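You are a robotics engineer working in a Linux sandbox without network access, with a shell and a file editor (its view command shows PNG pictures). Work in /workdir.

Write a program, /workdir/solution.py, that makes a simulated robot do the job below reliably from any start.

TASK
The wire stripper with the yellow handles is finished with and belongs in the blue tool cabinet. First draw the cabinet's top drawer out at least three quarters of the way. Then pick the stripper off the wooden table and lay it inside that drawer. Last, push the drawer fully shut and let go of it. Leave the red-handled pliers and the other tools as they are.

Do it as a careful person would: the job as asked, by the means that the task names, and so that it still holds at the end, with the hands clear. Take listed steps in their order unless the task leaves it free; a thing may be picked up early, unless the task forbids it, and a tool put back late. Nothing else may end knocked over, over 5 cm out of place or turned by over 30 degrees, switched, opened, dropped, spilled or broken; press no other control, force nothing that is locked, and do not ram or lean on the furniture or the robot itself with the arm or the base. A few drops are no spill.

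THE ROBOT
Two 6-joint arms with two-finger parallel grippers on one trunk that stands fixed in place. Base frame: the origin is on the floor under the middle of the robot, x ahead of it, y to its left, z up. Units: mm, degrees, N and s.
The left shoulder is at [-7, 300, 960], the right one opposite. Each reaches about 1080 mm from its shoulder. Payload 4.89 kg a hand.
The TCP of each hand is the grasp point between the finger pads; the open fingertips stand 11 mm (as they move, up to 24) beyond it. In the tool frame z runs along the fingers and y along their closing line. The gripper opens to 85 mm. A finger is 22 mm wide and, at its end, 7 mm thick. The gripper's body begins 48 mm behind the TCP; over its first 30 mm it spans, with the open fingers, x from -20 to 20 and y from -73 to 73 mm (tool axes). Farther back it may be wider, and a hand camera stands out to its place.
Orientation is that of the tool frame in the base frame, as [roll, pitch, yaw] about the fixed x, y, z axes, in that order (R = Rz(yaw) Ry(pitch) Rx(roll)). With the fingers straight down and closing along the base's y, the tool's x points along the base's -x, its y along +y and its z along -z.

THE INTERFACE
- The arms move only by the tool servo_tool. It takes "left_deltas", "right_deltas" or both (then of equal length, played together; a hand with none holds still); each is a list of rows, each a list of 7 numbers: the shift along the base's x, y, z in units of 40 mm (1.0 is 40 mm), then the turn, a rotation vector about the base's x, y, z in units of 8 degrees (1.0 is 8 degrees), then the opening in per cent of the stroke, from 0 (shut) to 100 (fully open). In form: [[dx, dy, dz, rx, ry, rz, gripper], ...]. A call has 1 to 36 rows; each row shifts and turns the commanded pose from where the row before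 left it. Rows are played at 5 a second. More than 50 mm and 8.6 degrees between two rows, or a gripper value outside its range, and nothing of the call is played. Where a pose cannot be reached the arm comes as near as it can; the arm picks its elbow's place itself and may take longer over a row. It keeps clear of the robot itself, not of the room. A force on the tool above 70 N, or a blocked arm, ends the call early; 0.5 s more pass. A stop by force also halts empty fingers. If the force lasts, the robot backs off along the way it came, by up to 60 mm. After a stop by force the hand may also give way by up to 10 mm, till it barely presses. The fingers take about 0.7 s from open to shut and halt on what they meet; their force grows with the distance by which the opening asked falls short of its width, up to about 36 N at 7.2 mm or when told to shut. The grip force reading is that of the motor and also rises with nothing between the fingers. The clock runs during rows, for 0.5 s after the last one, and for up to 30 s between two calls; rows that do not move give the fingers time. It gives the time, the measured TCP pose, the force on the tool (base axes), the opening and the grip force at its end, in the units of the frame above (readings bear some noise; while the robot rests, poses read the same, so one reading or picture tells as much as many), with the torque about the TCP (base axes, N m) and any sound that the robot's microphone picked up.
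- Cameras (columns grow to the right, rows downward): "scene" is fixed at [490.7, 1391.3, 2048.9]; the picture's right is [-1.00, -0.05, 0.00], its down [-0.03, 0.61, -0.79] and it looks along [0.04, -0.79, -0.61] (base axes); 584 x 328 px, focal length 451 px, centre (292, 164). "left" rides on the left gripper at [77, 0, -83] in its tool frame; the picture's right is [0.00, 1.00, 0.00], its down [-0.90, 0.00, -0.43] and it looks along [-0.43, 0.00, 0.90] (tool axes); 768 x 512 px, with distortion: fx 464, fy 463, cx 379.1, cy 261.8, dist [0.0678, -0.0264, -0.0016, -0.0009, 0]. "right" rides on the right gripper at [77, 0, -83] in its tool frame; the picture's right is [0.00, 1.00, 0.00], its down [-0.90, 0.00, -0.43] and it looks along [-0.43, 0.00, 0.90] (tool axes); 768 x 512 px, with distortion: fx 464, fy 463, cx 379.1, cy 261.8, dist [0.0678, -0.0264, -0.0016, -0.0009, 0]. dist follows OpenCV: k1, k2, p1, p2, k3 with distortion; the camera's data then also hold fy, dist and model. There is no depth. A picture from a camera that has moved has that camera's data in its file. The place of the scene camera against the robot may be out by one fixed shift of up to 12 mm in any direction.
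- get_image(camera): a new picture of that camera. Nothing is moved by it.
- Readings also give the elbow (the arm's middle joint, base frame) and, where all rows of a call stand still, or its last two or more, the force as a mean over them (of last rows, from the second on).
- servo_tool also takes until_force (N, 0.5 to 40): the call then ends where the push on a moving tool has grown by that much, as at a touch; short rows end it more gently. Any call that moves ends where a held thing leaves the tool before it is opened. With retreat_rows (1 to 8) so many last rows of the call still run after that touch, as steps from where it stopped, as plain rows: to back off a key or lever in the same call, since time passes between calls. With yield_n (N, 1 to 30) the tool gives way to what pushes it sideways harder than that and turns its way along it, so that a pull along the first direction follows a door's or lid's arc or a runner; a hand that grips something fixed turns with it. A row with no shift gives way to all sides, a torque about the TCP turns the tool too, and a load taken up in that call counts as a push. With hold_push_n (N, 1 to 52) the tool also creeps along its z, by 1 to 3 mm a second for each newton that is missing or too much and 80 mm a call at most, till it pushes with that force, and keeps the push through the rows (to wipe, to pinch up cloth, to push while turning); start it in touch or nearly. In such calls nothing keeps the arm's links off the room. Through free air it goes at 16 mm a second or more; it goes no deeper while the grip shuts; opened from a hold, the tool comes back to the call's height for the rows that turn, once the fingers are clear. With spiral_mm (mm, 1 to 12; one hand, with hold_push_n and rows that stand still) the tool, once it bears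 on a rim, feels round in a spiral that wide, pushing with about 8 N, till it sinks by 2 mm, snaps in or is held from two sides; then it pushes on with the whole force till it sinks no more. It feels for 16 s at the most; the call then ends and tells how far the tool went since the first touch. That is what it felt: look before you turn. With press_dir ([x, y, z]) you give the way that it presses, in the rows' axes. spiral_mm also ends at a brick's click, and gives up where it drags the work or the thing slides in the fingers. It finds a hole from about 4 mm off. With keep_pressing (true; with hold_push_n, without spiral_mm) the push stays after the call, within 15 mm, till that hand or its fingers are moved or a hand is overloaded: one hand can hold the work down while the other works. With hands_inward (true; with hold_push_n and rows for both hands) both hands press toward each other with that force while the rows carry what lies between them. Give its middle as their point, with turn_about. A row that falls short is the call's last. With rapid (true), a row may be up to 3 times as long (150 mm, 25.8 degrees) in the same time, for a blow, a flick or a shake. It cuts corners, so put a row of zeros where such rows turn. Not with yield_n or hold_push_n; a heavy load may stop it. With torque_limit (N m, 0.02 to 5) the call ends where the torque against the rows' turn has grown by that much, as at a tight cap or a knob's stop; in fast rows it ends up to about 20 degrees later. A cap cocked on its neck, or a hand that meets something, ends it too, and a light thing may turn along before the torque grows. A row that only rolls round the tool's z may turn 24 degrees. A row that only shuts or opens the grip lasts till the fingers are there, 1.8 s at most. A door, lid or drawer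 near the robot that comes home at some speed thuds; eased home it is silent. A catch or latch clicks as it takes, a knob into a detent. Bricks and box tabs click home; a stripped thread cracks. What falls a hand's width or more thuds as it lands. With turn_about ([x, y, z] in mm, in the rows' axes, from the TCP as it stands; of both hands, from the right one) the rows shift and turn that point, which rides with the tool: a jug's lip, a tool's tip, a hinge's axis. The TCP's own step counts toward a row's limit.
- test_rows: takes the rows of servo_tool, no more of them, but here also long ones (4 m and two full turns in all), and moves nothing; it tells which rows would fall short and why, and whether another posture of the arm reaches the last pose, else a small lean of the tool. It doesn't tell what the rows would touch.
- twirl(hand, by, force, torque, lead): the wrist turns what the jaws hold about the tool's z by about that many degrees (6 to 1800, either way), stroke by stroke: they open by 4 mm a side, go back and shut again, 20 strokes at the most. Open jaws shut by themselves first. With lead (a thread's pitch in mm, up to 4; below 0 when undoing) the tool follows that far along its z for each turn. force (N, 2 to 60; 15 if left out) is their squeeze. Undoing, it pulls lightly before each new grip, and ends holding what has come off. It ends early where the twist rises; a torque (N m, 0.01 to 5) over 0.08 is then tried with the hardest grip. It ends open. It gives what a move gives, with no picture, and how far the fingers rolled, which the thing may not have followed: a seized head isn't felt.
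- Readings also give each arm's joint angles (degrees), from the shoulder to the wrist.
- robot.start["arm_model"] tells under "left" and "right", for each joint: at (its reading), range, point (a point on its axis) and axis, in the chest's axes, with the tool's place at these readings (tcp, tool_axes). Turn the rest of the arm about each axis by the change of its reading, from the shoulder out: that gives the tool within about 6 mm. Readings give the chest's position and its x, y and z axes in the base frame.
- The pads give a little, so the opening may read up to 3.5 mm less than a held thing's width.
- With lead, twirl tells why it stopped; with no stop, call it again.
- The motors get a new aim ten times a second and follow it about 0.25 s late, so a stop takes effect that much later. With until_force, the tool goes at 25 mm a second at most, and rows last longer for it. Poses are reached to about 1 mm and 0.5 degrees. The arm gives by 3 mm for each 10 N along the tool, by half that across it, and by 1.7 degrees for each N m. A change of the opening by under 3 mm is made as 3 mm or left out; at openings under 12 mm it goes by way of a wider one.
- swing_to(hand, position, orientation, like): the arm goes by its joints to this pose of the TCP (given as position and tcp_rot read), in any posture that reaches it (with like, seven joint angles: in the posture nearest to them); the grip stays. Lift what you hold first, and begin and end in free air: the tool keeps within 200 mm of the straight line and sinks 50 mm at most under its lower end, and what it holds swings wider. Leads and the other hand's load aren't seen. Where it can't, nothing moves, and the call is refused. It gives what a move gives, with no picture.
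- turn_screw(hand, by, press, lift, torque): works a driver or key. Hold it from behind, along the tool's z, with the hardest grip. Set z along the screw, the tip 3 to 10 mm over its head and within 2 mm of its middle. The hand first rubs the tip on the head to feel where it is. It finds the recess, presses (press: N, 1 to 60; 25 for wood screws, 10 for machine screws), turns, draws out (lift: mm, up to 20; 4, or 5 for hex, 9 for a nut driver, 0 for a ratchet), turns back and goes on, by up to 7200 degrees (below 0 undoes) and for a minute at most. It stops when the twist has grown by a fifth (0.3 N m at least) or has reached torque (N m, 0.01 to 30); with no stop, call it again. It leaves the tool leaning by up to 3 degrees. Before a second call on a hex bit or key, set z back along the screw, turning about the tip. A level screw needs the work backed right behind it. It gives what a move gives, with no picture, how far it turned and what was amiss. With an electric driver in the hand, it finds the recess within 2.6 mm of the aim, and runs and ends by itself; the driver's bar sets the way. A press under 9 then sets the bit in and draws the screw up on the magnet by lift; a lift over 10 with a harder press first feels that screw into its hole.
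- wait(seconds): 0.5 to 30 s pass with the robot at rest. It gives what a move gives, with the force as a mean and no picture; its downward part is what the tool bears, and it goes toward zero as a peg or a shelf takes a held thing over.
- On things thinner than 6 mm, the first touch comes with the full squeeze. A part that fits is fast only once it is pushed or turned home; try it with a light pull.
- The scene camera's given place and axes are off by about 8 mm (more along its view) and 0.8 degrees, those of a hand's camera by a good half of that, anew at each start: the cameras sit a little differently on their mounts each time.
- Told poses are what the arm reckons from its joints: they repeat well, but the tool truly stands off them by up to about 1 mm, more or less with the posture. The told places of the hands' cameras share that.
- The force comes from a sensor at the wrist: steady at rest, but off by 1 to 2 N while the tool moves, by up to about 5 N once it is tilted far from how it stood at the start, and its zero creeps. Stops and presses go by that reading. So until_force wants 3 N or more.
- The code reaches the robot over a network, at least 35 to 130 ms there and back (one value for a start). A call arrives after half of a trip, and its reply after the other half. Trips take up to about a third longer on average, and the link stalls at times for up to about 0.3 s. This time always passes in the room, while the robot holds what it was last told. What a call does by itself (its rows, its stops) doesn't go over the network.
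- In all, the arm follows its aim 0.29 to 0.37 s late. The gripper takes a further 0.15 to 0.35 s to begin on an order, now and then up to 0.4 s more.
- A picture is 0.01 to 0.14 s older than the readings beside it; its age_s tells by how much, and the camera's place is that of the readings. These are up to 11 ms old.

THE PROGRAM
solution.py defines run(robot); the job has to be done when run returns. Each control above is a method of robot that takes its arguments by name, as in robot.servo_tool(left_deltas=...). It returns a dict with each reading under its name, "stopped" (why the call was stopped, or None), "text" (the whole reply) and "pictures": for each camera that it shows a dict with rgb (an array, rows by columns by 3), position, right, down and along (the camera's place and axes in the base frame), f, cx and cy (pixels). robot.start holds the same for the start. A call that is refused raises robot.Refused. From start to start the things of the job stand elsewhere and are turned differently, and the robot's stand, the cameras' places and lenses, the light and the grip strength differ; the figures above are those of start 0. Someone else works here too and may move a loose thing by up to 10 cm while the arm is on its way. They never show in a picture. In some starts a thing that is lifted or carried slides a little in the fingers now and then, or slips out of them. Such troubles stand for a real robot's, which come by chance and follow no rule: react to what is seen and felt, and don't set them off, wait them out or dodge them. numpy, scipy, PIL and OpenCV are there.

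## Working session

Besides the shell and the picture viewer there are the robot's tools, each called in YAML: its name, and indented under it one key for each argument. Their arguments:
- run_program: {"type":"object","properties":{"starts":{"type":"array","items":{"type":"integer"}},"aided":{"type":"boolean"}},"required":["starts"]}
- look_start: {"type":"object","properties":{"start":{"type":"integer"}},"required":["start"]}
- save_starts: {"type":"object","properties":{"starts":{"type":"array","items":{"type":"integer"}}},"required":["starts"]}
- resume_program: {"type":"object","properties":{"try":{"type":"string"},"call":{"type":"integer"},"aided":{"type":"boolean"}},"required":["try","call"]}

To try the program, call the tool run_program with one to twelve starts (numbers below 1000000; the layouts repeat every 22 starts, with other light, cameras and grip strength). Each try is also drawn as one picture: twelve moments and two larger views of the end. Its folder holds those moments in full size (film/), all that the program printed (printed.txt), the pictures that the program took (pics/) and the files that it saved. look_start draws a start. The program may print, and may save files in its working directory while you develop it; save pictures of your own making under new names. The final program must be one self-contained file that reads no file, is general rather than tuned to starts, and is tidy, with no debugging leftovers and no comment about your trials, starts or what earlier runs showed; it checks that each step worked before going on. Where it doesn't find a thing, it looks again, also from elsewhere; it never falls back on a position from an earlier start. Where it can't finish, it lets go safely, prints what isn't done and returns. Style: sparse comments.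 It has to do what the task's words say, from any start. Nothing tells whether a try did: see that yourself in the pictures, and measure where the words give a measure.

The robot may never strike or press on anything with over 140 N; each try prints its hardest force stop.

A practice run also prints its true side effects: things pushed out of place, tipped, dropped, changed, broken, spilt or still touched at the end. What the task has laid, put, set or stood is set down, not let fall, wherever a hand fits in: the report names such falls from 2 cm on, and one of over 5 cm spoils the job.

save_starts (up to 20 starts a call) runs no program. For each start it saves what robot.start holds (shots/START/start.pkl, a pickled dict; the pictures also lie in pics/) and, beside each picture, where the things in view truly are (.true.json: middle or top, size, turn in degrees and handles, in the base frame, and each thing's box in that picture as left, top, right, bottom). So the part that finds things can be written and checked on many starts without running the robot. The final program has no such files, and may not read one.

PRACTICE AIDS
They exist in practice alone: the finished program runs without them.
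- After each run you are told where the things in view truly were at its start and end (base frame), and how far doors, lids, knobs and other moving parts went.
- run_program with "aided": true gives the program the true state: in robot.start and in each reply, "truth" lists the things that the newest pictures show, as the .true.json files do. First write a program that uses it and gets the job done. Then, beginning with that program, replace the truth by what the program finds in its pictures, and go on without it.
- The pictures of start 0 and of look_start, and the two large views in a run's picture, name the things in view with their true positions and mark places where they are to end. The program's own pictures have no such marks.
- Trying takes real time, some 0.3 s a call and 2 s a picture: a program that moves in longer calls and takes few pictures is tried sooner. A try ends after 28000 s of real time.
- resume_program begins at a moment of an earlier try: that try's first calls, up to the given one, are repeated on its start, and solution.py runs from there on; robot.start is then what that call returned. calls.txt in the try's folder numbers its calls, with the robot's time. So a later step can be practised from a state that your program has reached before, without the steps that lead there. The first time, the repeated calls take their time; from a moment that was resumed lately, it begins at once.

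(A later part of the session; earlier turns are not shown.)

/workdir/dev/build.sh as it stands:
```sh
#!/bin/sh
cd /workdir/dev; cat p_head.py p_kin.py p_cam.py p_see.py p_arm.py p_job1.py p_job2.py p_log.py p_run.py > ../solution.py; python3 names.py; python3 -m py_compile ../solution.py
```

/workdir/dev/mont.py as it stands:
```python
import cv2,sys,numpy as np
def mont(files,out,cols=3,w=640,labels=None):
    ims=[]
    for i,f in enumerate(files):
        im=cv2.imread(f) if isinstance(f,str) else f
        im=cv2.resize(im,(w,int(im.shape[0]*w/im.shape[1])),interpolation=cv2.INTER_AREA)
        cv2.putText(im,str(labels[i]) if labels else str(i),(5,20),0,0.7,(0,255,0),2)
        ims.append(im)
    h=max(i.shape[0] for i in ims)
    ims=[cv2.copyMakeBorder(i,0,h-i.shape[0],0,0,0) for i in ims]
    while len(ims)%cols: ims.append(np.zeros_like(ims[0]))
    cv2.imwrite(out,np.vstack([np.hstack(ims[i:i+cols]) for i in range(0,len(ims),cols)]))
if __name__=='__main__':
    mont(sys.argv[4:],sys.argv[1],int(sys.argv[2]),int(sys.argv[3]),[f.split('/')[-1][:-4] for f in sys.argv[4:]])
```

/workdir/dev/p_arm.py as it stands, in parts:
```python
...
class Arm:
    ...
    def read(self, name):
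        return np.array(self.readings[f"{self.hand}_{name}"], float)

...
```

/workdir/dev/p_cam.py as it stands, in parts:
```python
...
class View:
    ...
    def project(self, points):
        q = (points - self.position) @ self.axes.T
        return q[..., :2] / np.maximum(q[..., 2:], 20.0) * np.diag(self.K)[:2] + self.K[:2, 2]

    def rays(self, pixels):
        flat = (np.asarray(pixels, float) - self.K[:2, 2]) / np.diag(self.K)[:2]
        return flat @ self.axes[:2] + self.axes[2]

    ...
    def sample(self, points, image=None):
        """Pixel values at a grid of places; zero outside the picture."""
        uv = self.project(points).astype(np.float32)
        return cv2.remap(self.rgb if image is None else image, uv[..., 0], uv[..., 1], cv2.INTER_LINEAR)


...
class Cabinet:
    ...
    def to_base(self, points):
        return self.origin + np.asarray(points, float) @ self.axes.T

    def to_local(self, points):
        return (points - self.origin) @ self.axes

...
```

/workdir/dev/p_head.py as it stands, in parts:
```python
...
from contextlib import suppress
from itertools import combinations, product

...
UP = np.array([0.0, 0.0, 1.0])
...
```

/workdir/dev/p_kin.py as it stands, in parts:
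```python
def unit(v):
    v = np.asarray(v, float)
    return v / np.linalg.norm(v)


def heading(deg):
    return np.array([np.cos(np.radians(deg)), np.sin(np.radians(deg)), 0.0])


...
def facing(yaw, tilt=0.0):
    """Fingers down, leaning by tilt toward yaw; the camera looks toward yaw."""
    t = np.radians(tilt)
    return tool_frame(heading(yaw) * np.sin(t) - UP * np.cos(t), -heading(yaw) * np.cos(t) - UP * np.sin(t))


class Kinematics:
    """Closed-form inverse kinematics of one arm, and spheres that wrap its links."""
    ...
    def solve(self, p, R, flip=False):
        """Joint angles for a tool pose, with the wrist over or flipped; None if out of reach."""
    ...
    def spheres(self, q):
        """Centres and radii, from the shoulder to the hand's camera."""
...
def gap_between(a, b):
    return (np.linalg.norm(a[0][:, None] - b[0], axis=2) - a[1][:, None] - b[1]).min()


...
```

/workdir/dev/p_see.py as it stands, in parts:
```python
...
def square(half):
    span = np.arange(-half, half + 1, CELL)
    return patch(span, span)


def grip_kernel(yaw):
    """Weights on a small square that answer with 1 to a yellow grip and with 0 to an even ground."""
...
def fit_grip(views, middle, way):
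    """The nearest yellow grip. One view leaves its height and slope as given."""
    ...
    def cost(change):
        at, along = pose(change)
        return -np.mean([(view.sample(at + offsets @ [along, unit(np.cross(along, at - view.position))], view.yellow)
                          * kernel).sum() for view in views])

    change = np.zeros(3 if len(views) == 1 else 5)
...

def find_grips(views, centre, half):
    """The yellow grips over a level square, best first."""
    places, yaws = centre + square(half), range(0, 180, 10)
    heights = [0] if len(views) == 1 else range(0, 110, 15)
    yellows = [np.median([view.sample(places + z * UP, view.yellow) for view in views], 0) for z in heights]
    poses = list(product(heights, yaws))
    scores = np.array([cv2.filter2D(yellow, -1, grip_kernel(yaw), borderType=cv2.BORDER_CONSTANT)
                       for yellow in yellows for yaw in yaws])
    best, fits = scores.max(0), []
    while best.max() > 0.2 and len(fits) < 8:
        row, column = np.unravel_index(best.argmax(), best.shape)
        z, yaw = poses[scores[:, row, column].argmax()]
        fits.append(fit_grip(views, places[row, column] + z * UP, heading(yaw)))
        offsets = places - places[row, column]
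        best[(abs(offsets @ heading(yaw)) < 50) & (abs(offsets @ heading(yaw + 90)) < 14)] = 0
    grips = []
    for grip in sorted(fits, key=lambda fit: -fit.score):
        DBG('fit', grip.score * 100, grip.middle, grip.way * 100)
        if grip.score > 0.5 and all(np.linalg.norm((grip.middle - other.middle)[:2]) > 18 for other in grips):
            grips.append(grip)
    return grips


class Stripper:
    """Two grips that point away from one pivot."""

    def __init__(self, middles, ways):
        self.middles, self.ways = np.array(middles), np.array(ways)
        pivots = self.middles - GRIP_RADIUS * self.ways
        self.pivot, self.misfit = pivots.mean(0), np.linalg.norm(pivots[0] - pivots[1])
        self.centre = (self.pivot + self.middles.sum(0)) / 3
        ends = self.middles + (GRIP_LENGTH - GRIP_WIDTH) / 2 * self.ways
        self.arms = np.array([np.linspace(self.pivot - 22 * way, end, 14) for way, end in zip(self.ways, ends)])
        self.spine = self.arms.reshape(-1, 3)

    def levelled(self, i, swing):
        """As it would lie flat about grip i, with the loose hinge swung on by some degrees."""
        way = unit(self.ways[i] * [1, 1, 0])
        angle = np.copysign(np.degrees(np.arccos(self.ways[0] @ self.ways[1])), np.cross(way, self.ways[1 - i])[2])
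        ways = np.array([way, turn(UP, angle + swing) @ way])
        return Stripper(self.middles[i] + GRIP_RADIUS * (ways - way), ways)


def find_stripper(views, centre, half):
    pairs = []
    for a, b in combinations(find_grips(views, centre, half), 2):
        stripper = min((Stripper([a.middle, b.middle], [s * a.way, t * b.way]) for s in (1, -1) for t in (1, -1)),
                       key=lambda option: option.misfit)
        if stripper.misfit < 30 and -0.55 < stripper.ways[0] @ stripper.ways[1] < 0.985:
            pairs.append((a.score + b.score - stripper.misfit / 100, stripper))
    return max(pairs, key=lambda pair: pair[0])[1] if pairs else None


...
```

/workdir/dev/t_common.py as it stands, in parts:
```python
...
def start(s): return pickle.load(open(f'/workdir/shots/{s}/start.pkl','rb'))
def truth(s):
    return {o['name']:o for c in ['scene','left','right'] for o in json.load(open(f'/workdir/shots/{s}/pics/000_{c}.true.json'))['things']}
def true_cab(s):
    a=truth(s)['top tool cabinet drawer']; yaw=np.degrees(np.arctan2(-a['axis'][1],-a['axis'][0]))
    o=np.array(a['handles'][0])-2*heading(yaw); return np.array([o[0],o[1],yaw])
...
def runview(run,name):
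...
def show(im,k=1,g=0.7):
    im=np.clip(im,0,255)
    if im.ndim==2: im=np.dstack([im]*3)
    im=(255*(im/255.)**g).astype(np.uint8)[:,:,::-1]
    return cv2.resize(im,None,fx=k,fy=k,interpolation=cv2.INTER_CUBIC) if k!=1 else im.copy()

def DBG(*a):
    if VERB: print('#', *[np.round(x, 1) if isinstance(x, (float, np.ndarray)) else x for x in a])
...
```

View /workdir/runs/016_start23/film.png

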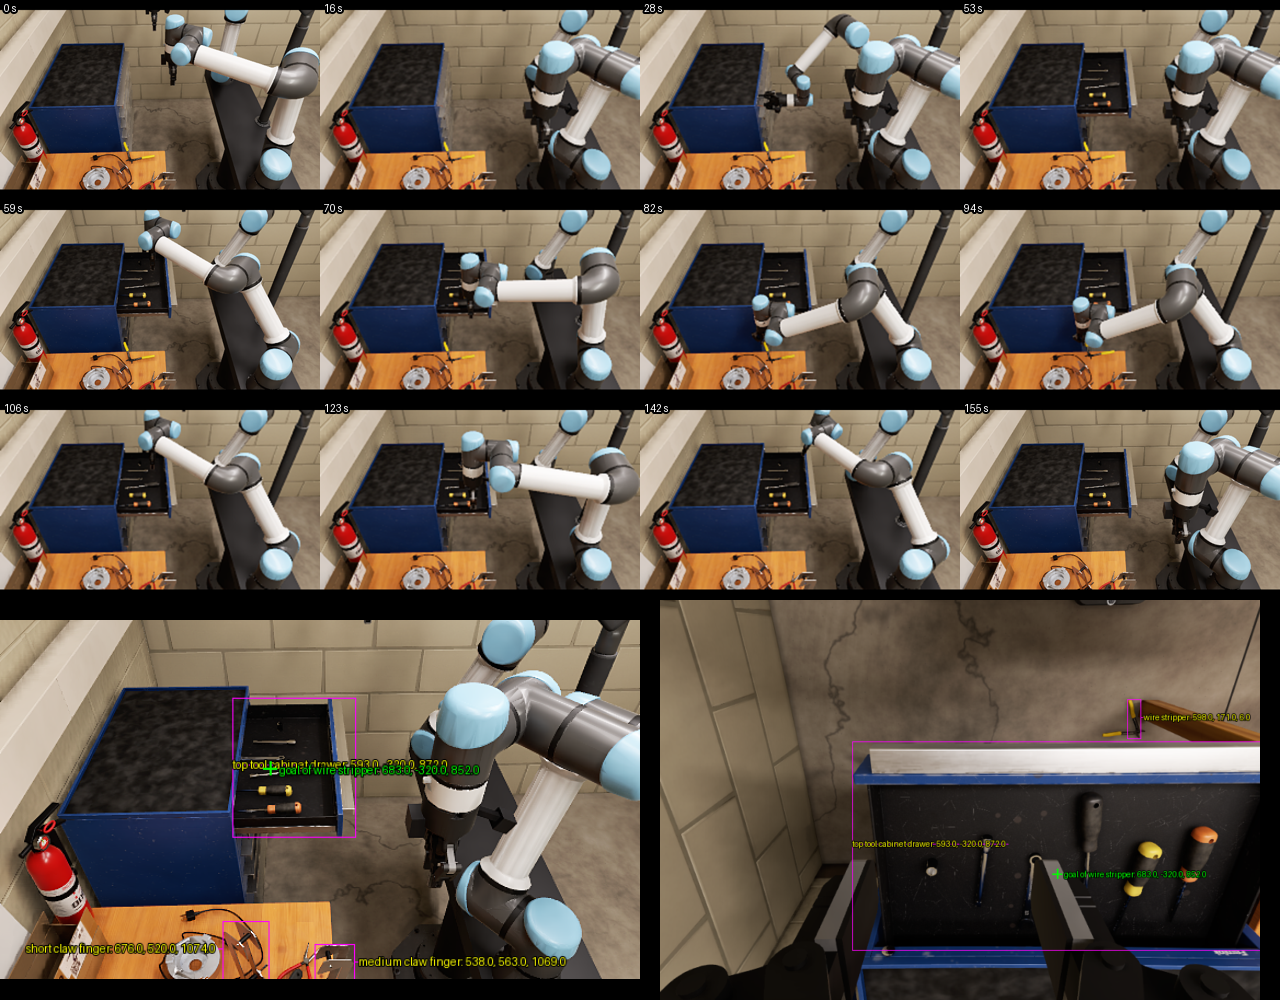

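```bash
cd /workdir/dev; python3 - <<'EOF'
s=open('p_see.py').read()
a=s.index('def find_grips'); b=s.index('class Stripper')
s=s[:a]+'''def find_grips(views, centre, half):
    """The yellow grips over a level square; each one found is wiped from the views before the next is sought."""
    views, grips = deepcopy(views), []
    places, yaws = centre + square(half), range(0, 180, 10)
    heights = [0] if len(views) == 1 else range(0, 110, 15)
    kernels = [grip_kernel(yaw) for yaw in yaws]
    for _ in range(4):
        yellows = [np.median([view.sample(places + z * UP, view.yellow) for view in views], 0) for z in heights]
        scores = np.array([[cv2.filter2D(yellow, -1, kernel, borderType=cv2.BORDER_CONSTANT) for kernel in kernels]
                           for yellow in yellows])
        if scores.max() < 0.2:
            break
        z, yaw, row, column = np.unravel_index(scores.argmax(), scores.shape)
        grip = fit_grip(views, places[row, column] + heights[z] * UP, heading(yaws[yaw]))
        DBG('fit', grip.score * 100, grip.middle, grip.way * 100)
        for view in views:
            ends = view.project(grip.middle + np.outer([-30, 30], grip.way)).round().astype(int).tolist()
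            cv2.line(view.yellow, *ends, 0, int(22 * view.K[0, 0] / np.linalg.norm(grip.middle - view.position)) + 1)
        if grip.score > 0.5:
            grips.append(grip)
    return grips


'''+s[b:]
s=s.replace('''        return -np.mean([(view.sample(at + offsets @ [along, unit(np.cross(along, at - view.position))], view.yellow)
                          * kernel).sum() for view in views])
''','''        seen = [view.sample(at + offsets @ [along, unit(np.cross(along, at - view.position))], view.yellow)
                for view in views]
        return 0.15 * abs(along[2]) - (np.mean(seen, 0) * kernel).sum()
''')
s=s.replace('''        if stripper.misfit < 30 and -0.55 < stripper.ways[0] @ stripper.ways[1] < 0.985:
''','''        lying = abs(stripper.ways[:, 2]).min() < 0.6
        if lying and stripper.misfit < 30 and stripper.ways[0] @ stripper.ways[1] > -0.55:
''')
open('p_see.py','w').write(s)
s=open('p_head.py').read()
s=s.replace("from itertools","from copy import deepcopy\nfrom itertools")
open('p_head.py','w').write(s)
EOF
cat > t7.py <<'EOF'
exec(open('/workdir/dev/t_common.py').read())
import glob,os
def names(run): return sorted(os.path.basename(f)[:-4] for f in glob.glob(f'/workdir/runs/{run}/pics/*left.png'))
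for s in (23,32):
    run=f'016_start{s}'; fs=names(run); print(fs); cab=Cabinet(*true_cab(s)); t=time.time()
    vs=[runview(run,f) for f in fs[4:7]]
    st=find_stripper(vs,cab.to_base([-80,550,768]),260); print(s,'table',time.time()-t,st and (st.pivot,st.misfit))
    vs=[runview(run,f) for f in fs[8:11]]
    st=find_stripper(vs,cab.to_base([-140,150,860]),300); print(s,'drawer',time.time()-t,st and (st.pivot,st.misfit))
VERB=False
for s in range(40):
    v=views(s)[0]; w=truth(s)['wire stripper']['centre']; g=find_grips([v],np.array([500,300,768.]),600)
    print(s,[(round(x.score,2),round(np.linalg.norm(x.middle-w))) for x in g],end='; ')
EOF
python3 t7.py
```

```text
['000_left', '005_left', '028_left', '031_left', '035_left', '037_left', '040_left', '045_left', '062_left', '064_left', '066_left', '069_left', '072_left', '075_left', '077_left', '079_left', '082_left', '084_left', '086_left', '090_left', '092_left', '094_left']
# fit 97.7 [721.6 131.6 764.1] [-33.6  94.2   0.1]
# fit 95.7 [597.6 206.9 767.1] [99.1 13.5 -0. ]
23 table 2.825725555419922 (array([691.1, 220.9, 765.6]), np.float64(4.967503288047647))
# fit 35.6 [ 626.  -178.1  860.1] [19.7 98.  -0.1]
# fit 47.7 [ 705.3 -186.1  869.7] [ 59.9  28.4 -74.8]
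23 drawer 5.929222822189331 None
['000_left', '005_left', '028_left', '031_left', '035_left', '037_left', '040_left', '045_left', '068_left', '071_left', '073_left']
# fit 98.0 [830.8 233.4 769.4] [-91.5  40.4  -0. ]
# fit 94.7 [771.9 359.6 774.8] [29.5 95.5  0. ]
32 table 2.901362657546997 (array([743.3, 270. , 772.1]), np.float64(6.897731592968103))
# fit 97.0 [ 683.9 -177.   865.4] [-76.   64.9  -0. ]
# fit 94.9 [699.1 -80.6 882.5] [90.9 39.8 12.2]
# fit 58.2 [ 702.6 -124.4  901.2] [ 65.8  26.3 -70.5]
# fit 47.5 [ 836.9 -139.7  838.7] [-71.6  32.8  61.6]
32 drawer 7.071786642074585 (array([ 611.4, -116.8,  868.1]), np.float64(6.858700957697814))
0 [(np.float64(0.87), 83)]; 1 [(np.float64(0.82), 34), (np.float64(0.8), 124)]; 2 [(np.float64(0.85), 57)]; 3 [(np.float64(0.85), 38), (np.float64(0.71), 133)]; 4 [(np.float64(0.74), 59), (np.float64(0.83), 118)]; 5 [(np.float64(0.86), 29), (np.float64(0.66), 129)]; 6 [(np.float64(0.89), 46)]; 7 [(np.float64(0.88), 45), (np.float64(0.59), 139)]; 8 [(np.float64(0.88), 36)]; 9 [(np.float64(0.65), 138)]; 10 [(np.float64(0.88), 28), (np.float64(0.52), 109)]; 11 [(np.float64(0.65), 44), (np.float64(0.75), 118)]; 12 [(np.float64(0.84), 48)]; 13 [(np.float64(0.92), 119), (np.float64(0.91), 43)]; 14 [(np.float64(0.88), 148), (np.float64(0.58), 45)]; 15 []; 16 [(np.float64(0.93), 95), (np.float64(0.93), 70)]; 17 [(np.float64(0.9), 48)]; 18 [(np.float64(0.87), 52), (np.float64(0.62), 98)]; 19 [(np.float64(0.9), 108), (np.float64(0.76), 58)]; 20 [(np.float64(0.82), 143)]; 21 [(np.float64(0.88), 31), (np.float64(0.8), 126), (np.float64(0.51), 164)]; 22 [(np.float64(0.8), 71)]; 23 [(np.float64(0.91), 36), (np.float64(0.89), 126)]; 24 [(np.float64(0.88), 35), (np.float64(0.71), 170)]; 25 [(np.float64(0.81), 32), (np.float64(0.65), 117)]; 26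 [(np.float64(0.9), 107), (np.float64(0.85), 35)]; 27 [(np.float64(0.87), 54), (np.float64(0.78), 126)]; 28 [(np.float64(0.66), 34), (np.float64(0.71), 148)]; 29 [(np.float64(0.92), 44), (np.float64(0.9), 118)]; 30 [(np.float64(0.92), 44), (np.float64(0.88), 108), (np.float64(0.55), 105), (np.float64(0.66), 64)]; 31 [(np.float64(0.9), 38), (np.float64(0.56), 101)]; 32 [(np.float64(0.91), 55)]; 33 [(np.float64(0.76), 48), (np.float64(0.52), 106)]; 34 [(np.float64(0.9), 52)]; 35 [(np.float64(0.88), 115), (np.float64(0.93), 60)]; 36 [(np.float64(0.94), 89), (np.float64(0.8), 60)]; 37 [(np.float64(0.93), 119), (np.float64(0.95), 53)]; 38 [(np.float64(0.6), 56)]; 39 [(np.float64(0.83), 44), (np.float64(0.82), 102)]; 
```

```bash
cd /workdir/dev; ls ../runs/016_start23/film ../runs/012_start26/film; python3 mont.py m.png 2 768 ../runs/016_start23/pics/031_left.png ../runs/016_start32/pics/031_left.png ../runs/016_start23/pics/077_left.png ../runs/016_start23/pics/082_left.png; grep -h "option" ../runs/012_*/log.txt | awk '{print $3,$5,$6,$7,$8,$9,$10}' | uniq | paste - - 
```

```text
../runs/012_start26/film:
00_0s.png
01_16s.png
02_35s.png
03_51s.png
04_61s.png
05_78s.png
06_97s.png
07_114s.png
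08_130s.png
09_148s.png
10_180s.png
11_194s.png

../runs/016_start23/film:
00_0s.png
01_16s.png
02_28s.png
03_53s.png
04_59s.png
05_70s.png
06_82s.png
07_94s.png
08_106s.png
09_123s.png
10_142s.png
11_155s.png
0 29.7 13.6 [-91.8 541.4 785. ]	1 27.0 13.3 [ 37. 556.6 785.
0 29.7 16.0 [-23.4 472.4 785. ]	1 29.7 11.7 [-121.3 532.3 785. ]
1 29.7 11.8 [-121.3 532.3 785. ]	0 29.7 10.0 [-129.6 518. 785. ]
1 21.3 16.0 [-13.3 515.3 785. ]	0 29.7 10.0 [-42.7 542.5 785. ]
1 29.7 18.8 [-108. 637.1 785. ]	0 29.7 10.0 [-82.3 530.4 785. ]
0 29.7 11.7 [-82.3 530.4 785. ]	1 29.7 14.6 [-119.4 633.8 785. ]
0 29.7 12.9 [-63.1 528.9 785. ]	1 5.7 17.6 [-13.5 634.7 785. ]
0 0.3 4.0 [ 31.4 548. 785.	1 29.7 16.0 [-101.1 607.8 785. ]
0 29.7 10.0 [-22.4 517.6 785. ]	1 26.1 12.0 [-61.6 642.2 785. ]
0 17.7 16.0 [-72.9 627.5 785. ]	1 5.7 7.2 [-17.2 522.1 785. ]
0 29.7 13.5 [-176.2 514.9 785. ]	1 29.7 18.7 [-61.2 526. 785. ]
0 -0.3 17.1 [-229.7 621.1 785. ]	1 29.7 8.5 [-132.4 559.6 785. ]
0 29.7 11.7 [-72. 521.1 785. ]	1 27.9 12.0 [ 45.4 479.8 785.
```

View /workdir/dev/m.png

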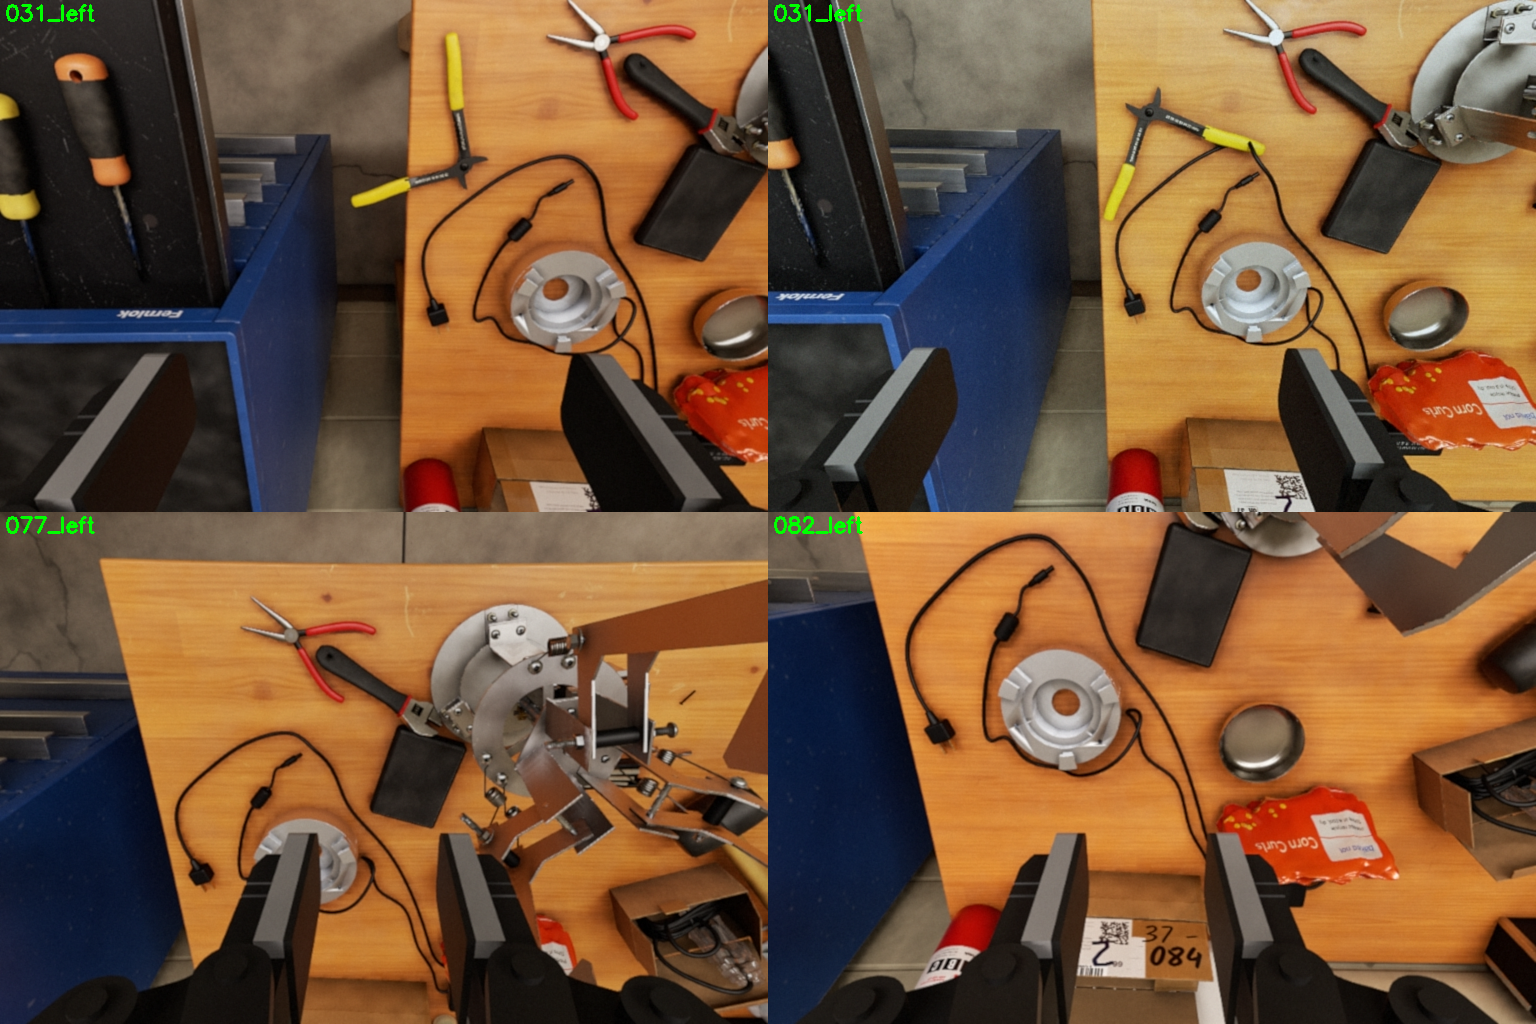

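```bash
cd /workdir/dev; cat > t8.py <<'EOF'
exec(open('/workdir/dev/t_common.py').read())
seen={}
for s in range(40):
    t=truth(s); c=true_cab(s); cab=Cabinet(*c)
    for n,o in t.items():
        if 'centre' in o: seen.setdefault(n,[]).append((cab.to_local(np.array(o['centre'])),o))
for n,l in seen.items():
    a=np.array([x[0] for x in l]); o=l[0][1]
    print(n,len(l),a.min(0),a.max(0),o.get('size'),o.get('foot_top_z'))
EOF
python3 t8.py; python3 mont.py m.png 2 876 ../shots/2/pics/000_scene.png ../shots/0/pics/000_scene.png ../runs/012_start26/film/06_97s.png  ../runs/012_start31/film/06*.png
```

```text
top tool cabinet drawer 40 [164.6  -0.7 872. ] [166.    0.7 872. ] None None
wire stripper 40 [-176.  519.  766.] [-30. 574. 768.] [157.0, 25.0, 11.0] [760.0, 771.0]
stripper handle 18 [-134.  471.  763.] [ 42. 635. 771.] None None
short claw finger 2 [ -60.2  840.  1074. ] [ -60.  840. 1074.] None None
pliers handle 9 [-137.3  682.   764. ] [-137.   682.4  764. ] None None
long-nose pliers 8 [-169.  684.  765.] [-168.4  685.2  765. ] [140.0, 32.0, 9.0] [760.0, 769.0]
plug tail 6 [  3. 632. 766.] [  3.4 632.2 766. ] None None
barrel plug 6 [-19.2 654.  764. ] [-19.  654.8 764. ] [31.0, 8.0, 9.0] [760.0, 769.0]
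ferrite bead 7 [ 26.  612.4 768. ] [ 29.  615.2 768. ] [28.0, 16.0, 17.0] [760.0, 777.0]
adapter plug 1 [136.4 523.3 769. ] [136.4 523.3 769. ] [24.0, 19.0, 36.0] [760.0, 779.0]
medium claw finger 1 [-199.  883. 1069.] [-199.  883. 1069.] None None
```

View /workdir/dev/m.png

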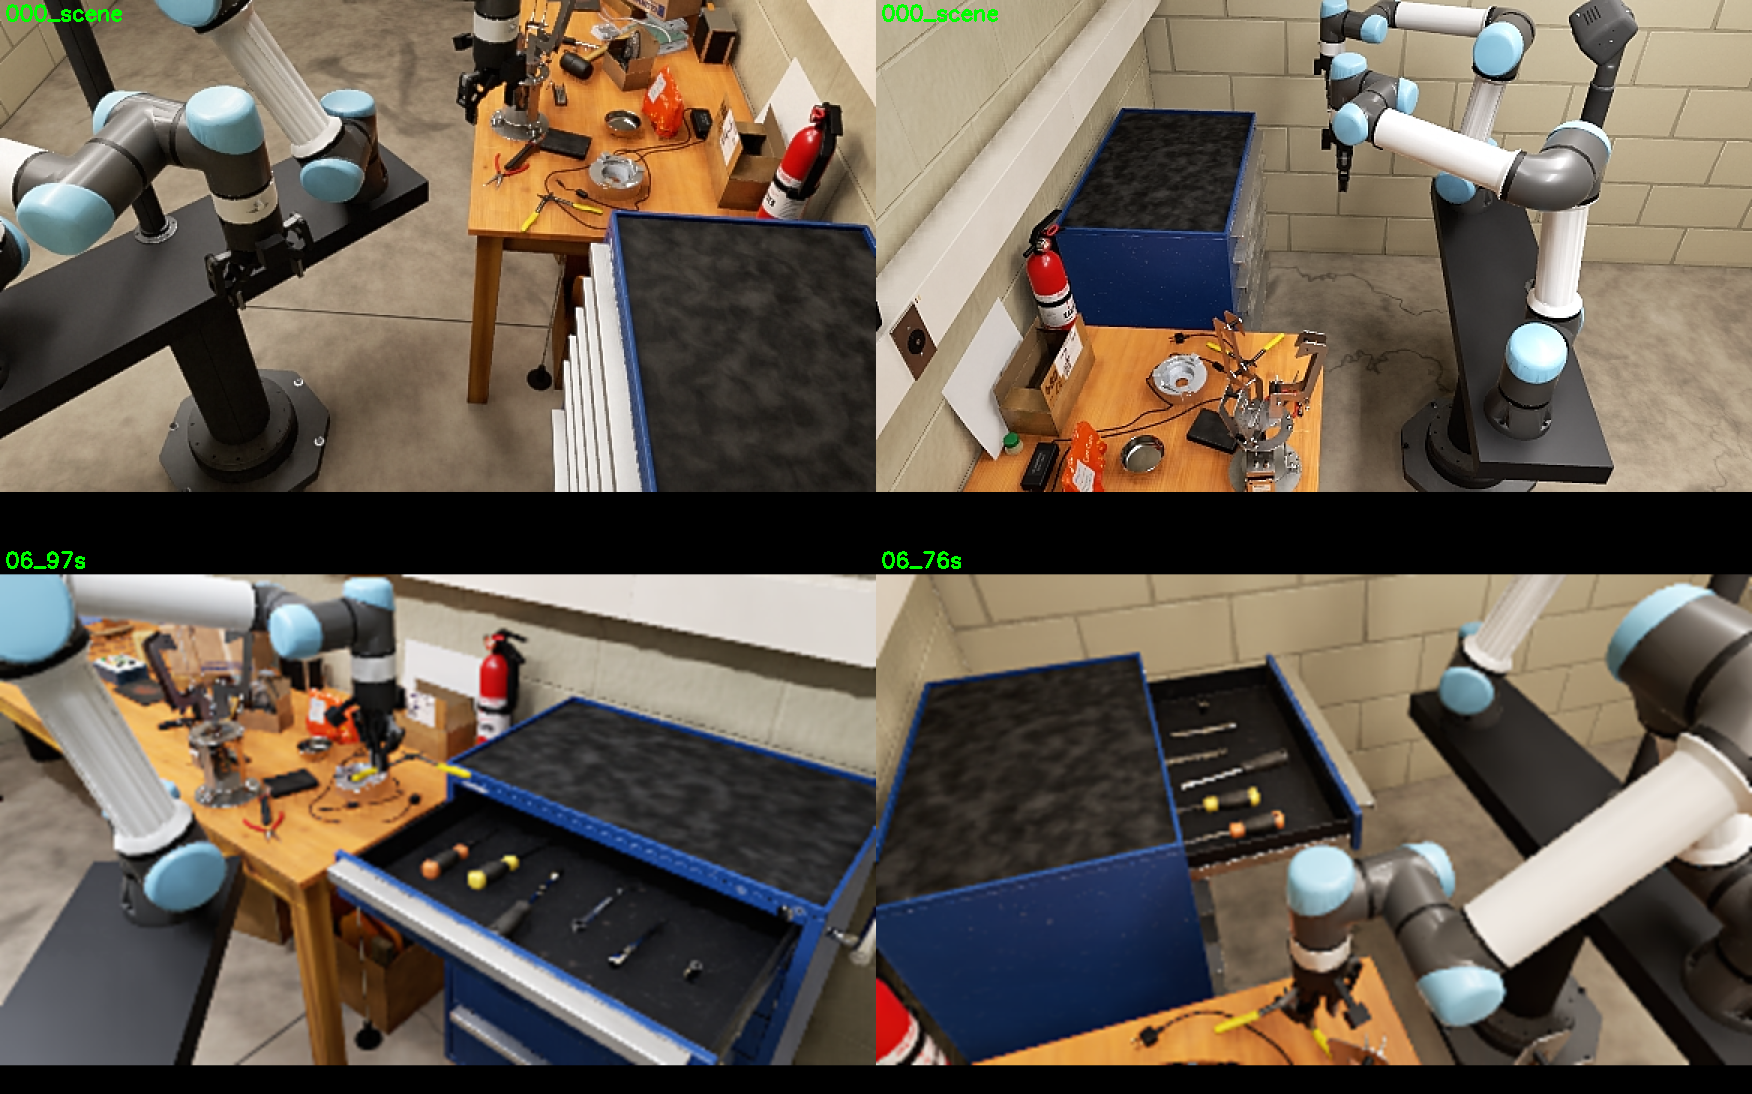

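```bash
cd /workdir/dev; cat > t9.py <<'EOF'
exec(open('/workdir/dev/t_common.py').read())
def tri(obs):
    A=np.zeros((3,3)); b=np.zeros(3)
    for v,px in obs:
        d=unit(v.rays(px)); M=np.eye(3)-np.outer(d,d); A+=M; b+=M@v.position
    return np.linalg.solve(A,b)
v0=views(0)[0]; v26=views(26)[0]; v82=runview('016_start23','082_left'); cab=Cabinet(*true_cab(0))
print(cab.to_local(tri([(v0,(228,212)),(v82,(637,120))])), cab.to_local(tri([(v0,(240,209)),(v82,(577,43))])))
im=[cv2.resize(show(v0.rgb)[180:328,200:330],None,fx=5,fy=5), cv2.resize(show(v26.rgb)[20:168,70:200],None,fx=5,fy=5)]
cv2.imwrite('m.png',np.hstack(im))
for s in range(22):
    st=start(s); k=Kinematics(st,'left'); cab=Cabinet(*true_cab(s)); out=[]
    claw=np.vstack([np.linspace([-90,870,980],[-50,825,1140],8),np.linspace([-170,885,980],[-215,880,1150],8)])
    for inw in (-20,-110,-200):
      for lw in (560,600,640,680):
        p=cab.to_base([inw,lw,785]); q=k.solve(p,facing(0))
        out.append(round(gap_between(k.spheres(q),(cab.to_base(claw),np.full(16,25.)))) if q is not None else None)
    print(s,out)
EOF
python3 t9.py
```

```text
[ -26.5  812.7 1172.8] [ -49.4  796.9 1170.6]
0 [73, 44, 19, 2, 99, 67, 38, 14, 124, 105, 91, 84]
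1 [73, 44, 19, 1, 99, 67, 38, 14, 124, 104, 91, 84]
2 [122, 102, 79, 51, 154, 134, 115, 96, 211, 202, 175, 135]
3 [73, 44, 19, 0, 99, 67, 37, 12, 125, 105, 90, 82]
4 [128, 109, 87, 60, 162, 145, 129, 105, 228, 213, 175, 135]
5 [122, 102, 80, 51, 154, 134, 115, 96, 211, 203, 175, 135]
6 [73, 44, 19, 0, 99, 67, 37, 12, 125, 105, 90, 81]
7 [73, 44, 19, 1, 99, 67, 38, 14, 124, 104, 91, 84]
8 [74, 44, 18, -1, 100, 67, 37, 10, 126, 105, 89, 79]
9 [73, 44, 19, 0, 99, 67, 37, 12, 125, 105, 90, 81]
10 [83, 54, 30, 11, 108, 77, 48, 23, 140, 120, 104, 94]
11 [73, 44, 19, 0, 99, 67, 37, 12, 125, 105, 90, 81]
12 [74, 44, 18, -1, 100, 67, 37, 10, 126, 105, 89, 79]
13 [73, 44, 19, 1, 99, 67, 38, 14, 124, 104, 91, 84]
14 [74, 44, 18, -1, 100, 67, 37, 10, 126, 105, 89, 79]
15 [73, 44, 19, 1, 99, 67, 38, 14, 124, 104, 91, 84]
16 [83, 54, 30, 11, 108, 77, 48, 23, 140, 120, 105, 94]
17 [73, 44, 19, 1, 99, 67, 38, 14, 124, 105, 91, 84]
18 [83, 55, 31, 13, 108, 78, 50, 26, 140, 121, 107, 98]
19 [70, 43, 22, 8, 96, 67, 42, 22, 118, 104, 97, 97]
20 [73, 44, 19, 1, 99, 67, 38, 14, 124, 104, 91, 84]
21 [64, 33, 7, -12, 91, 57, 26, -1, 110, 88, 73, 66]
```

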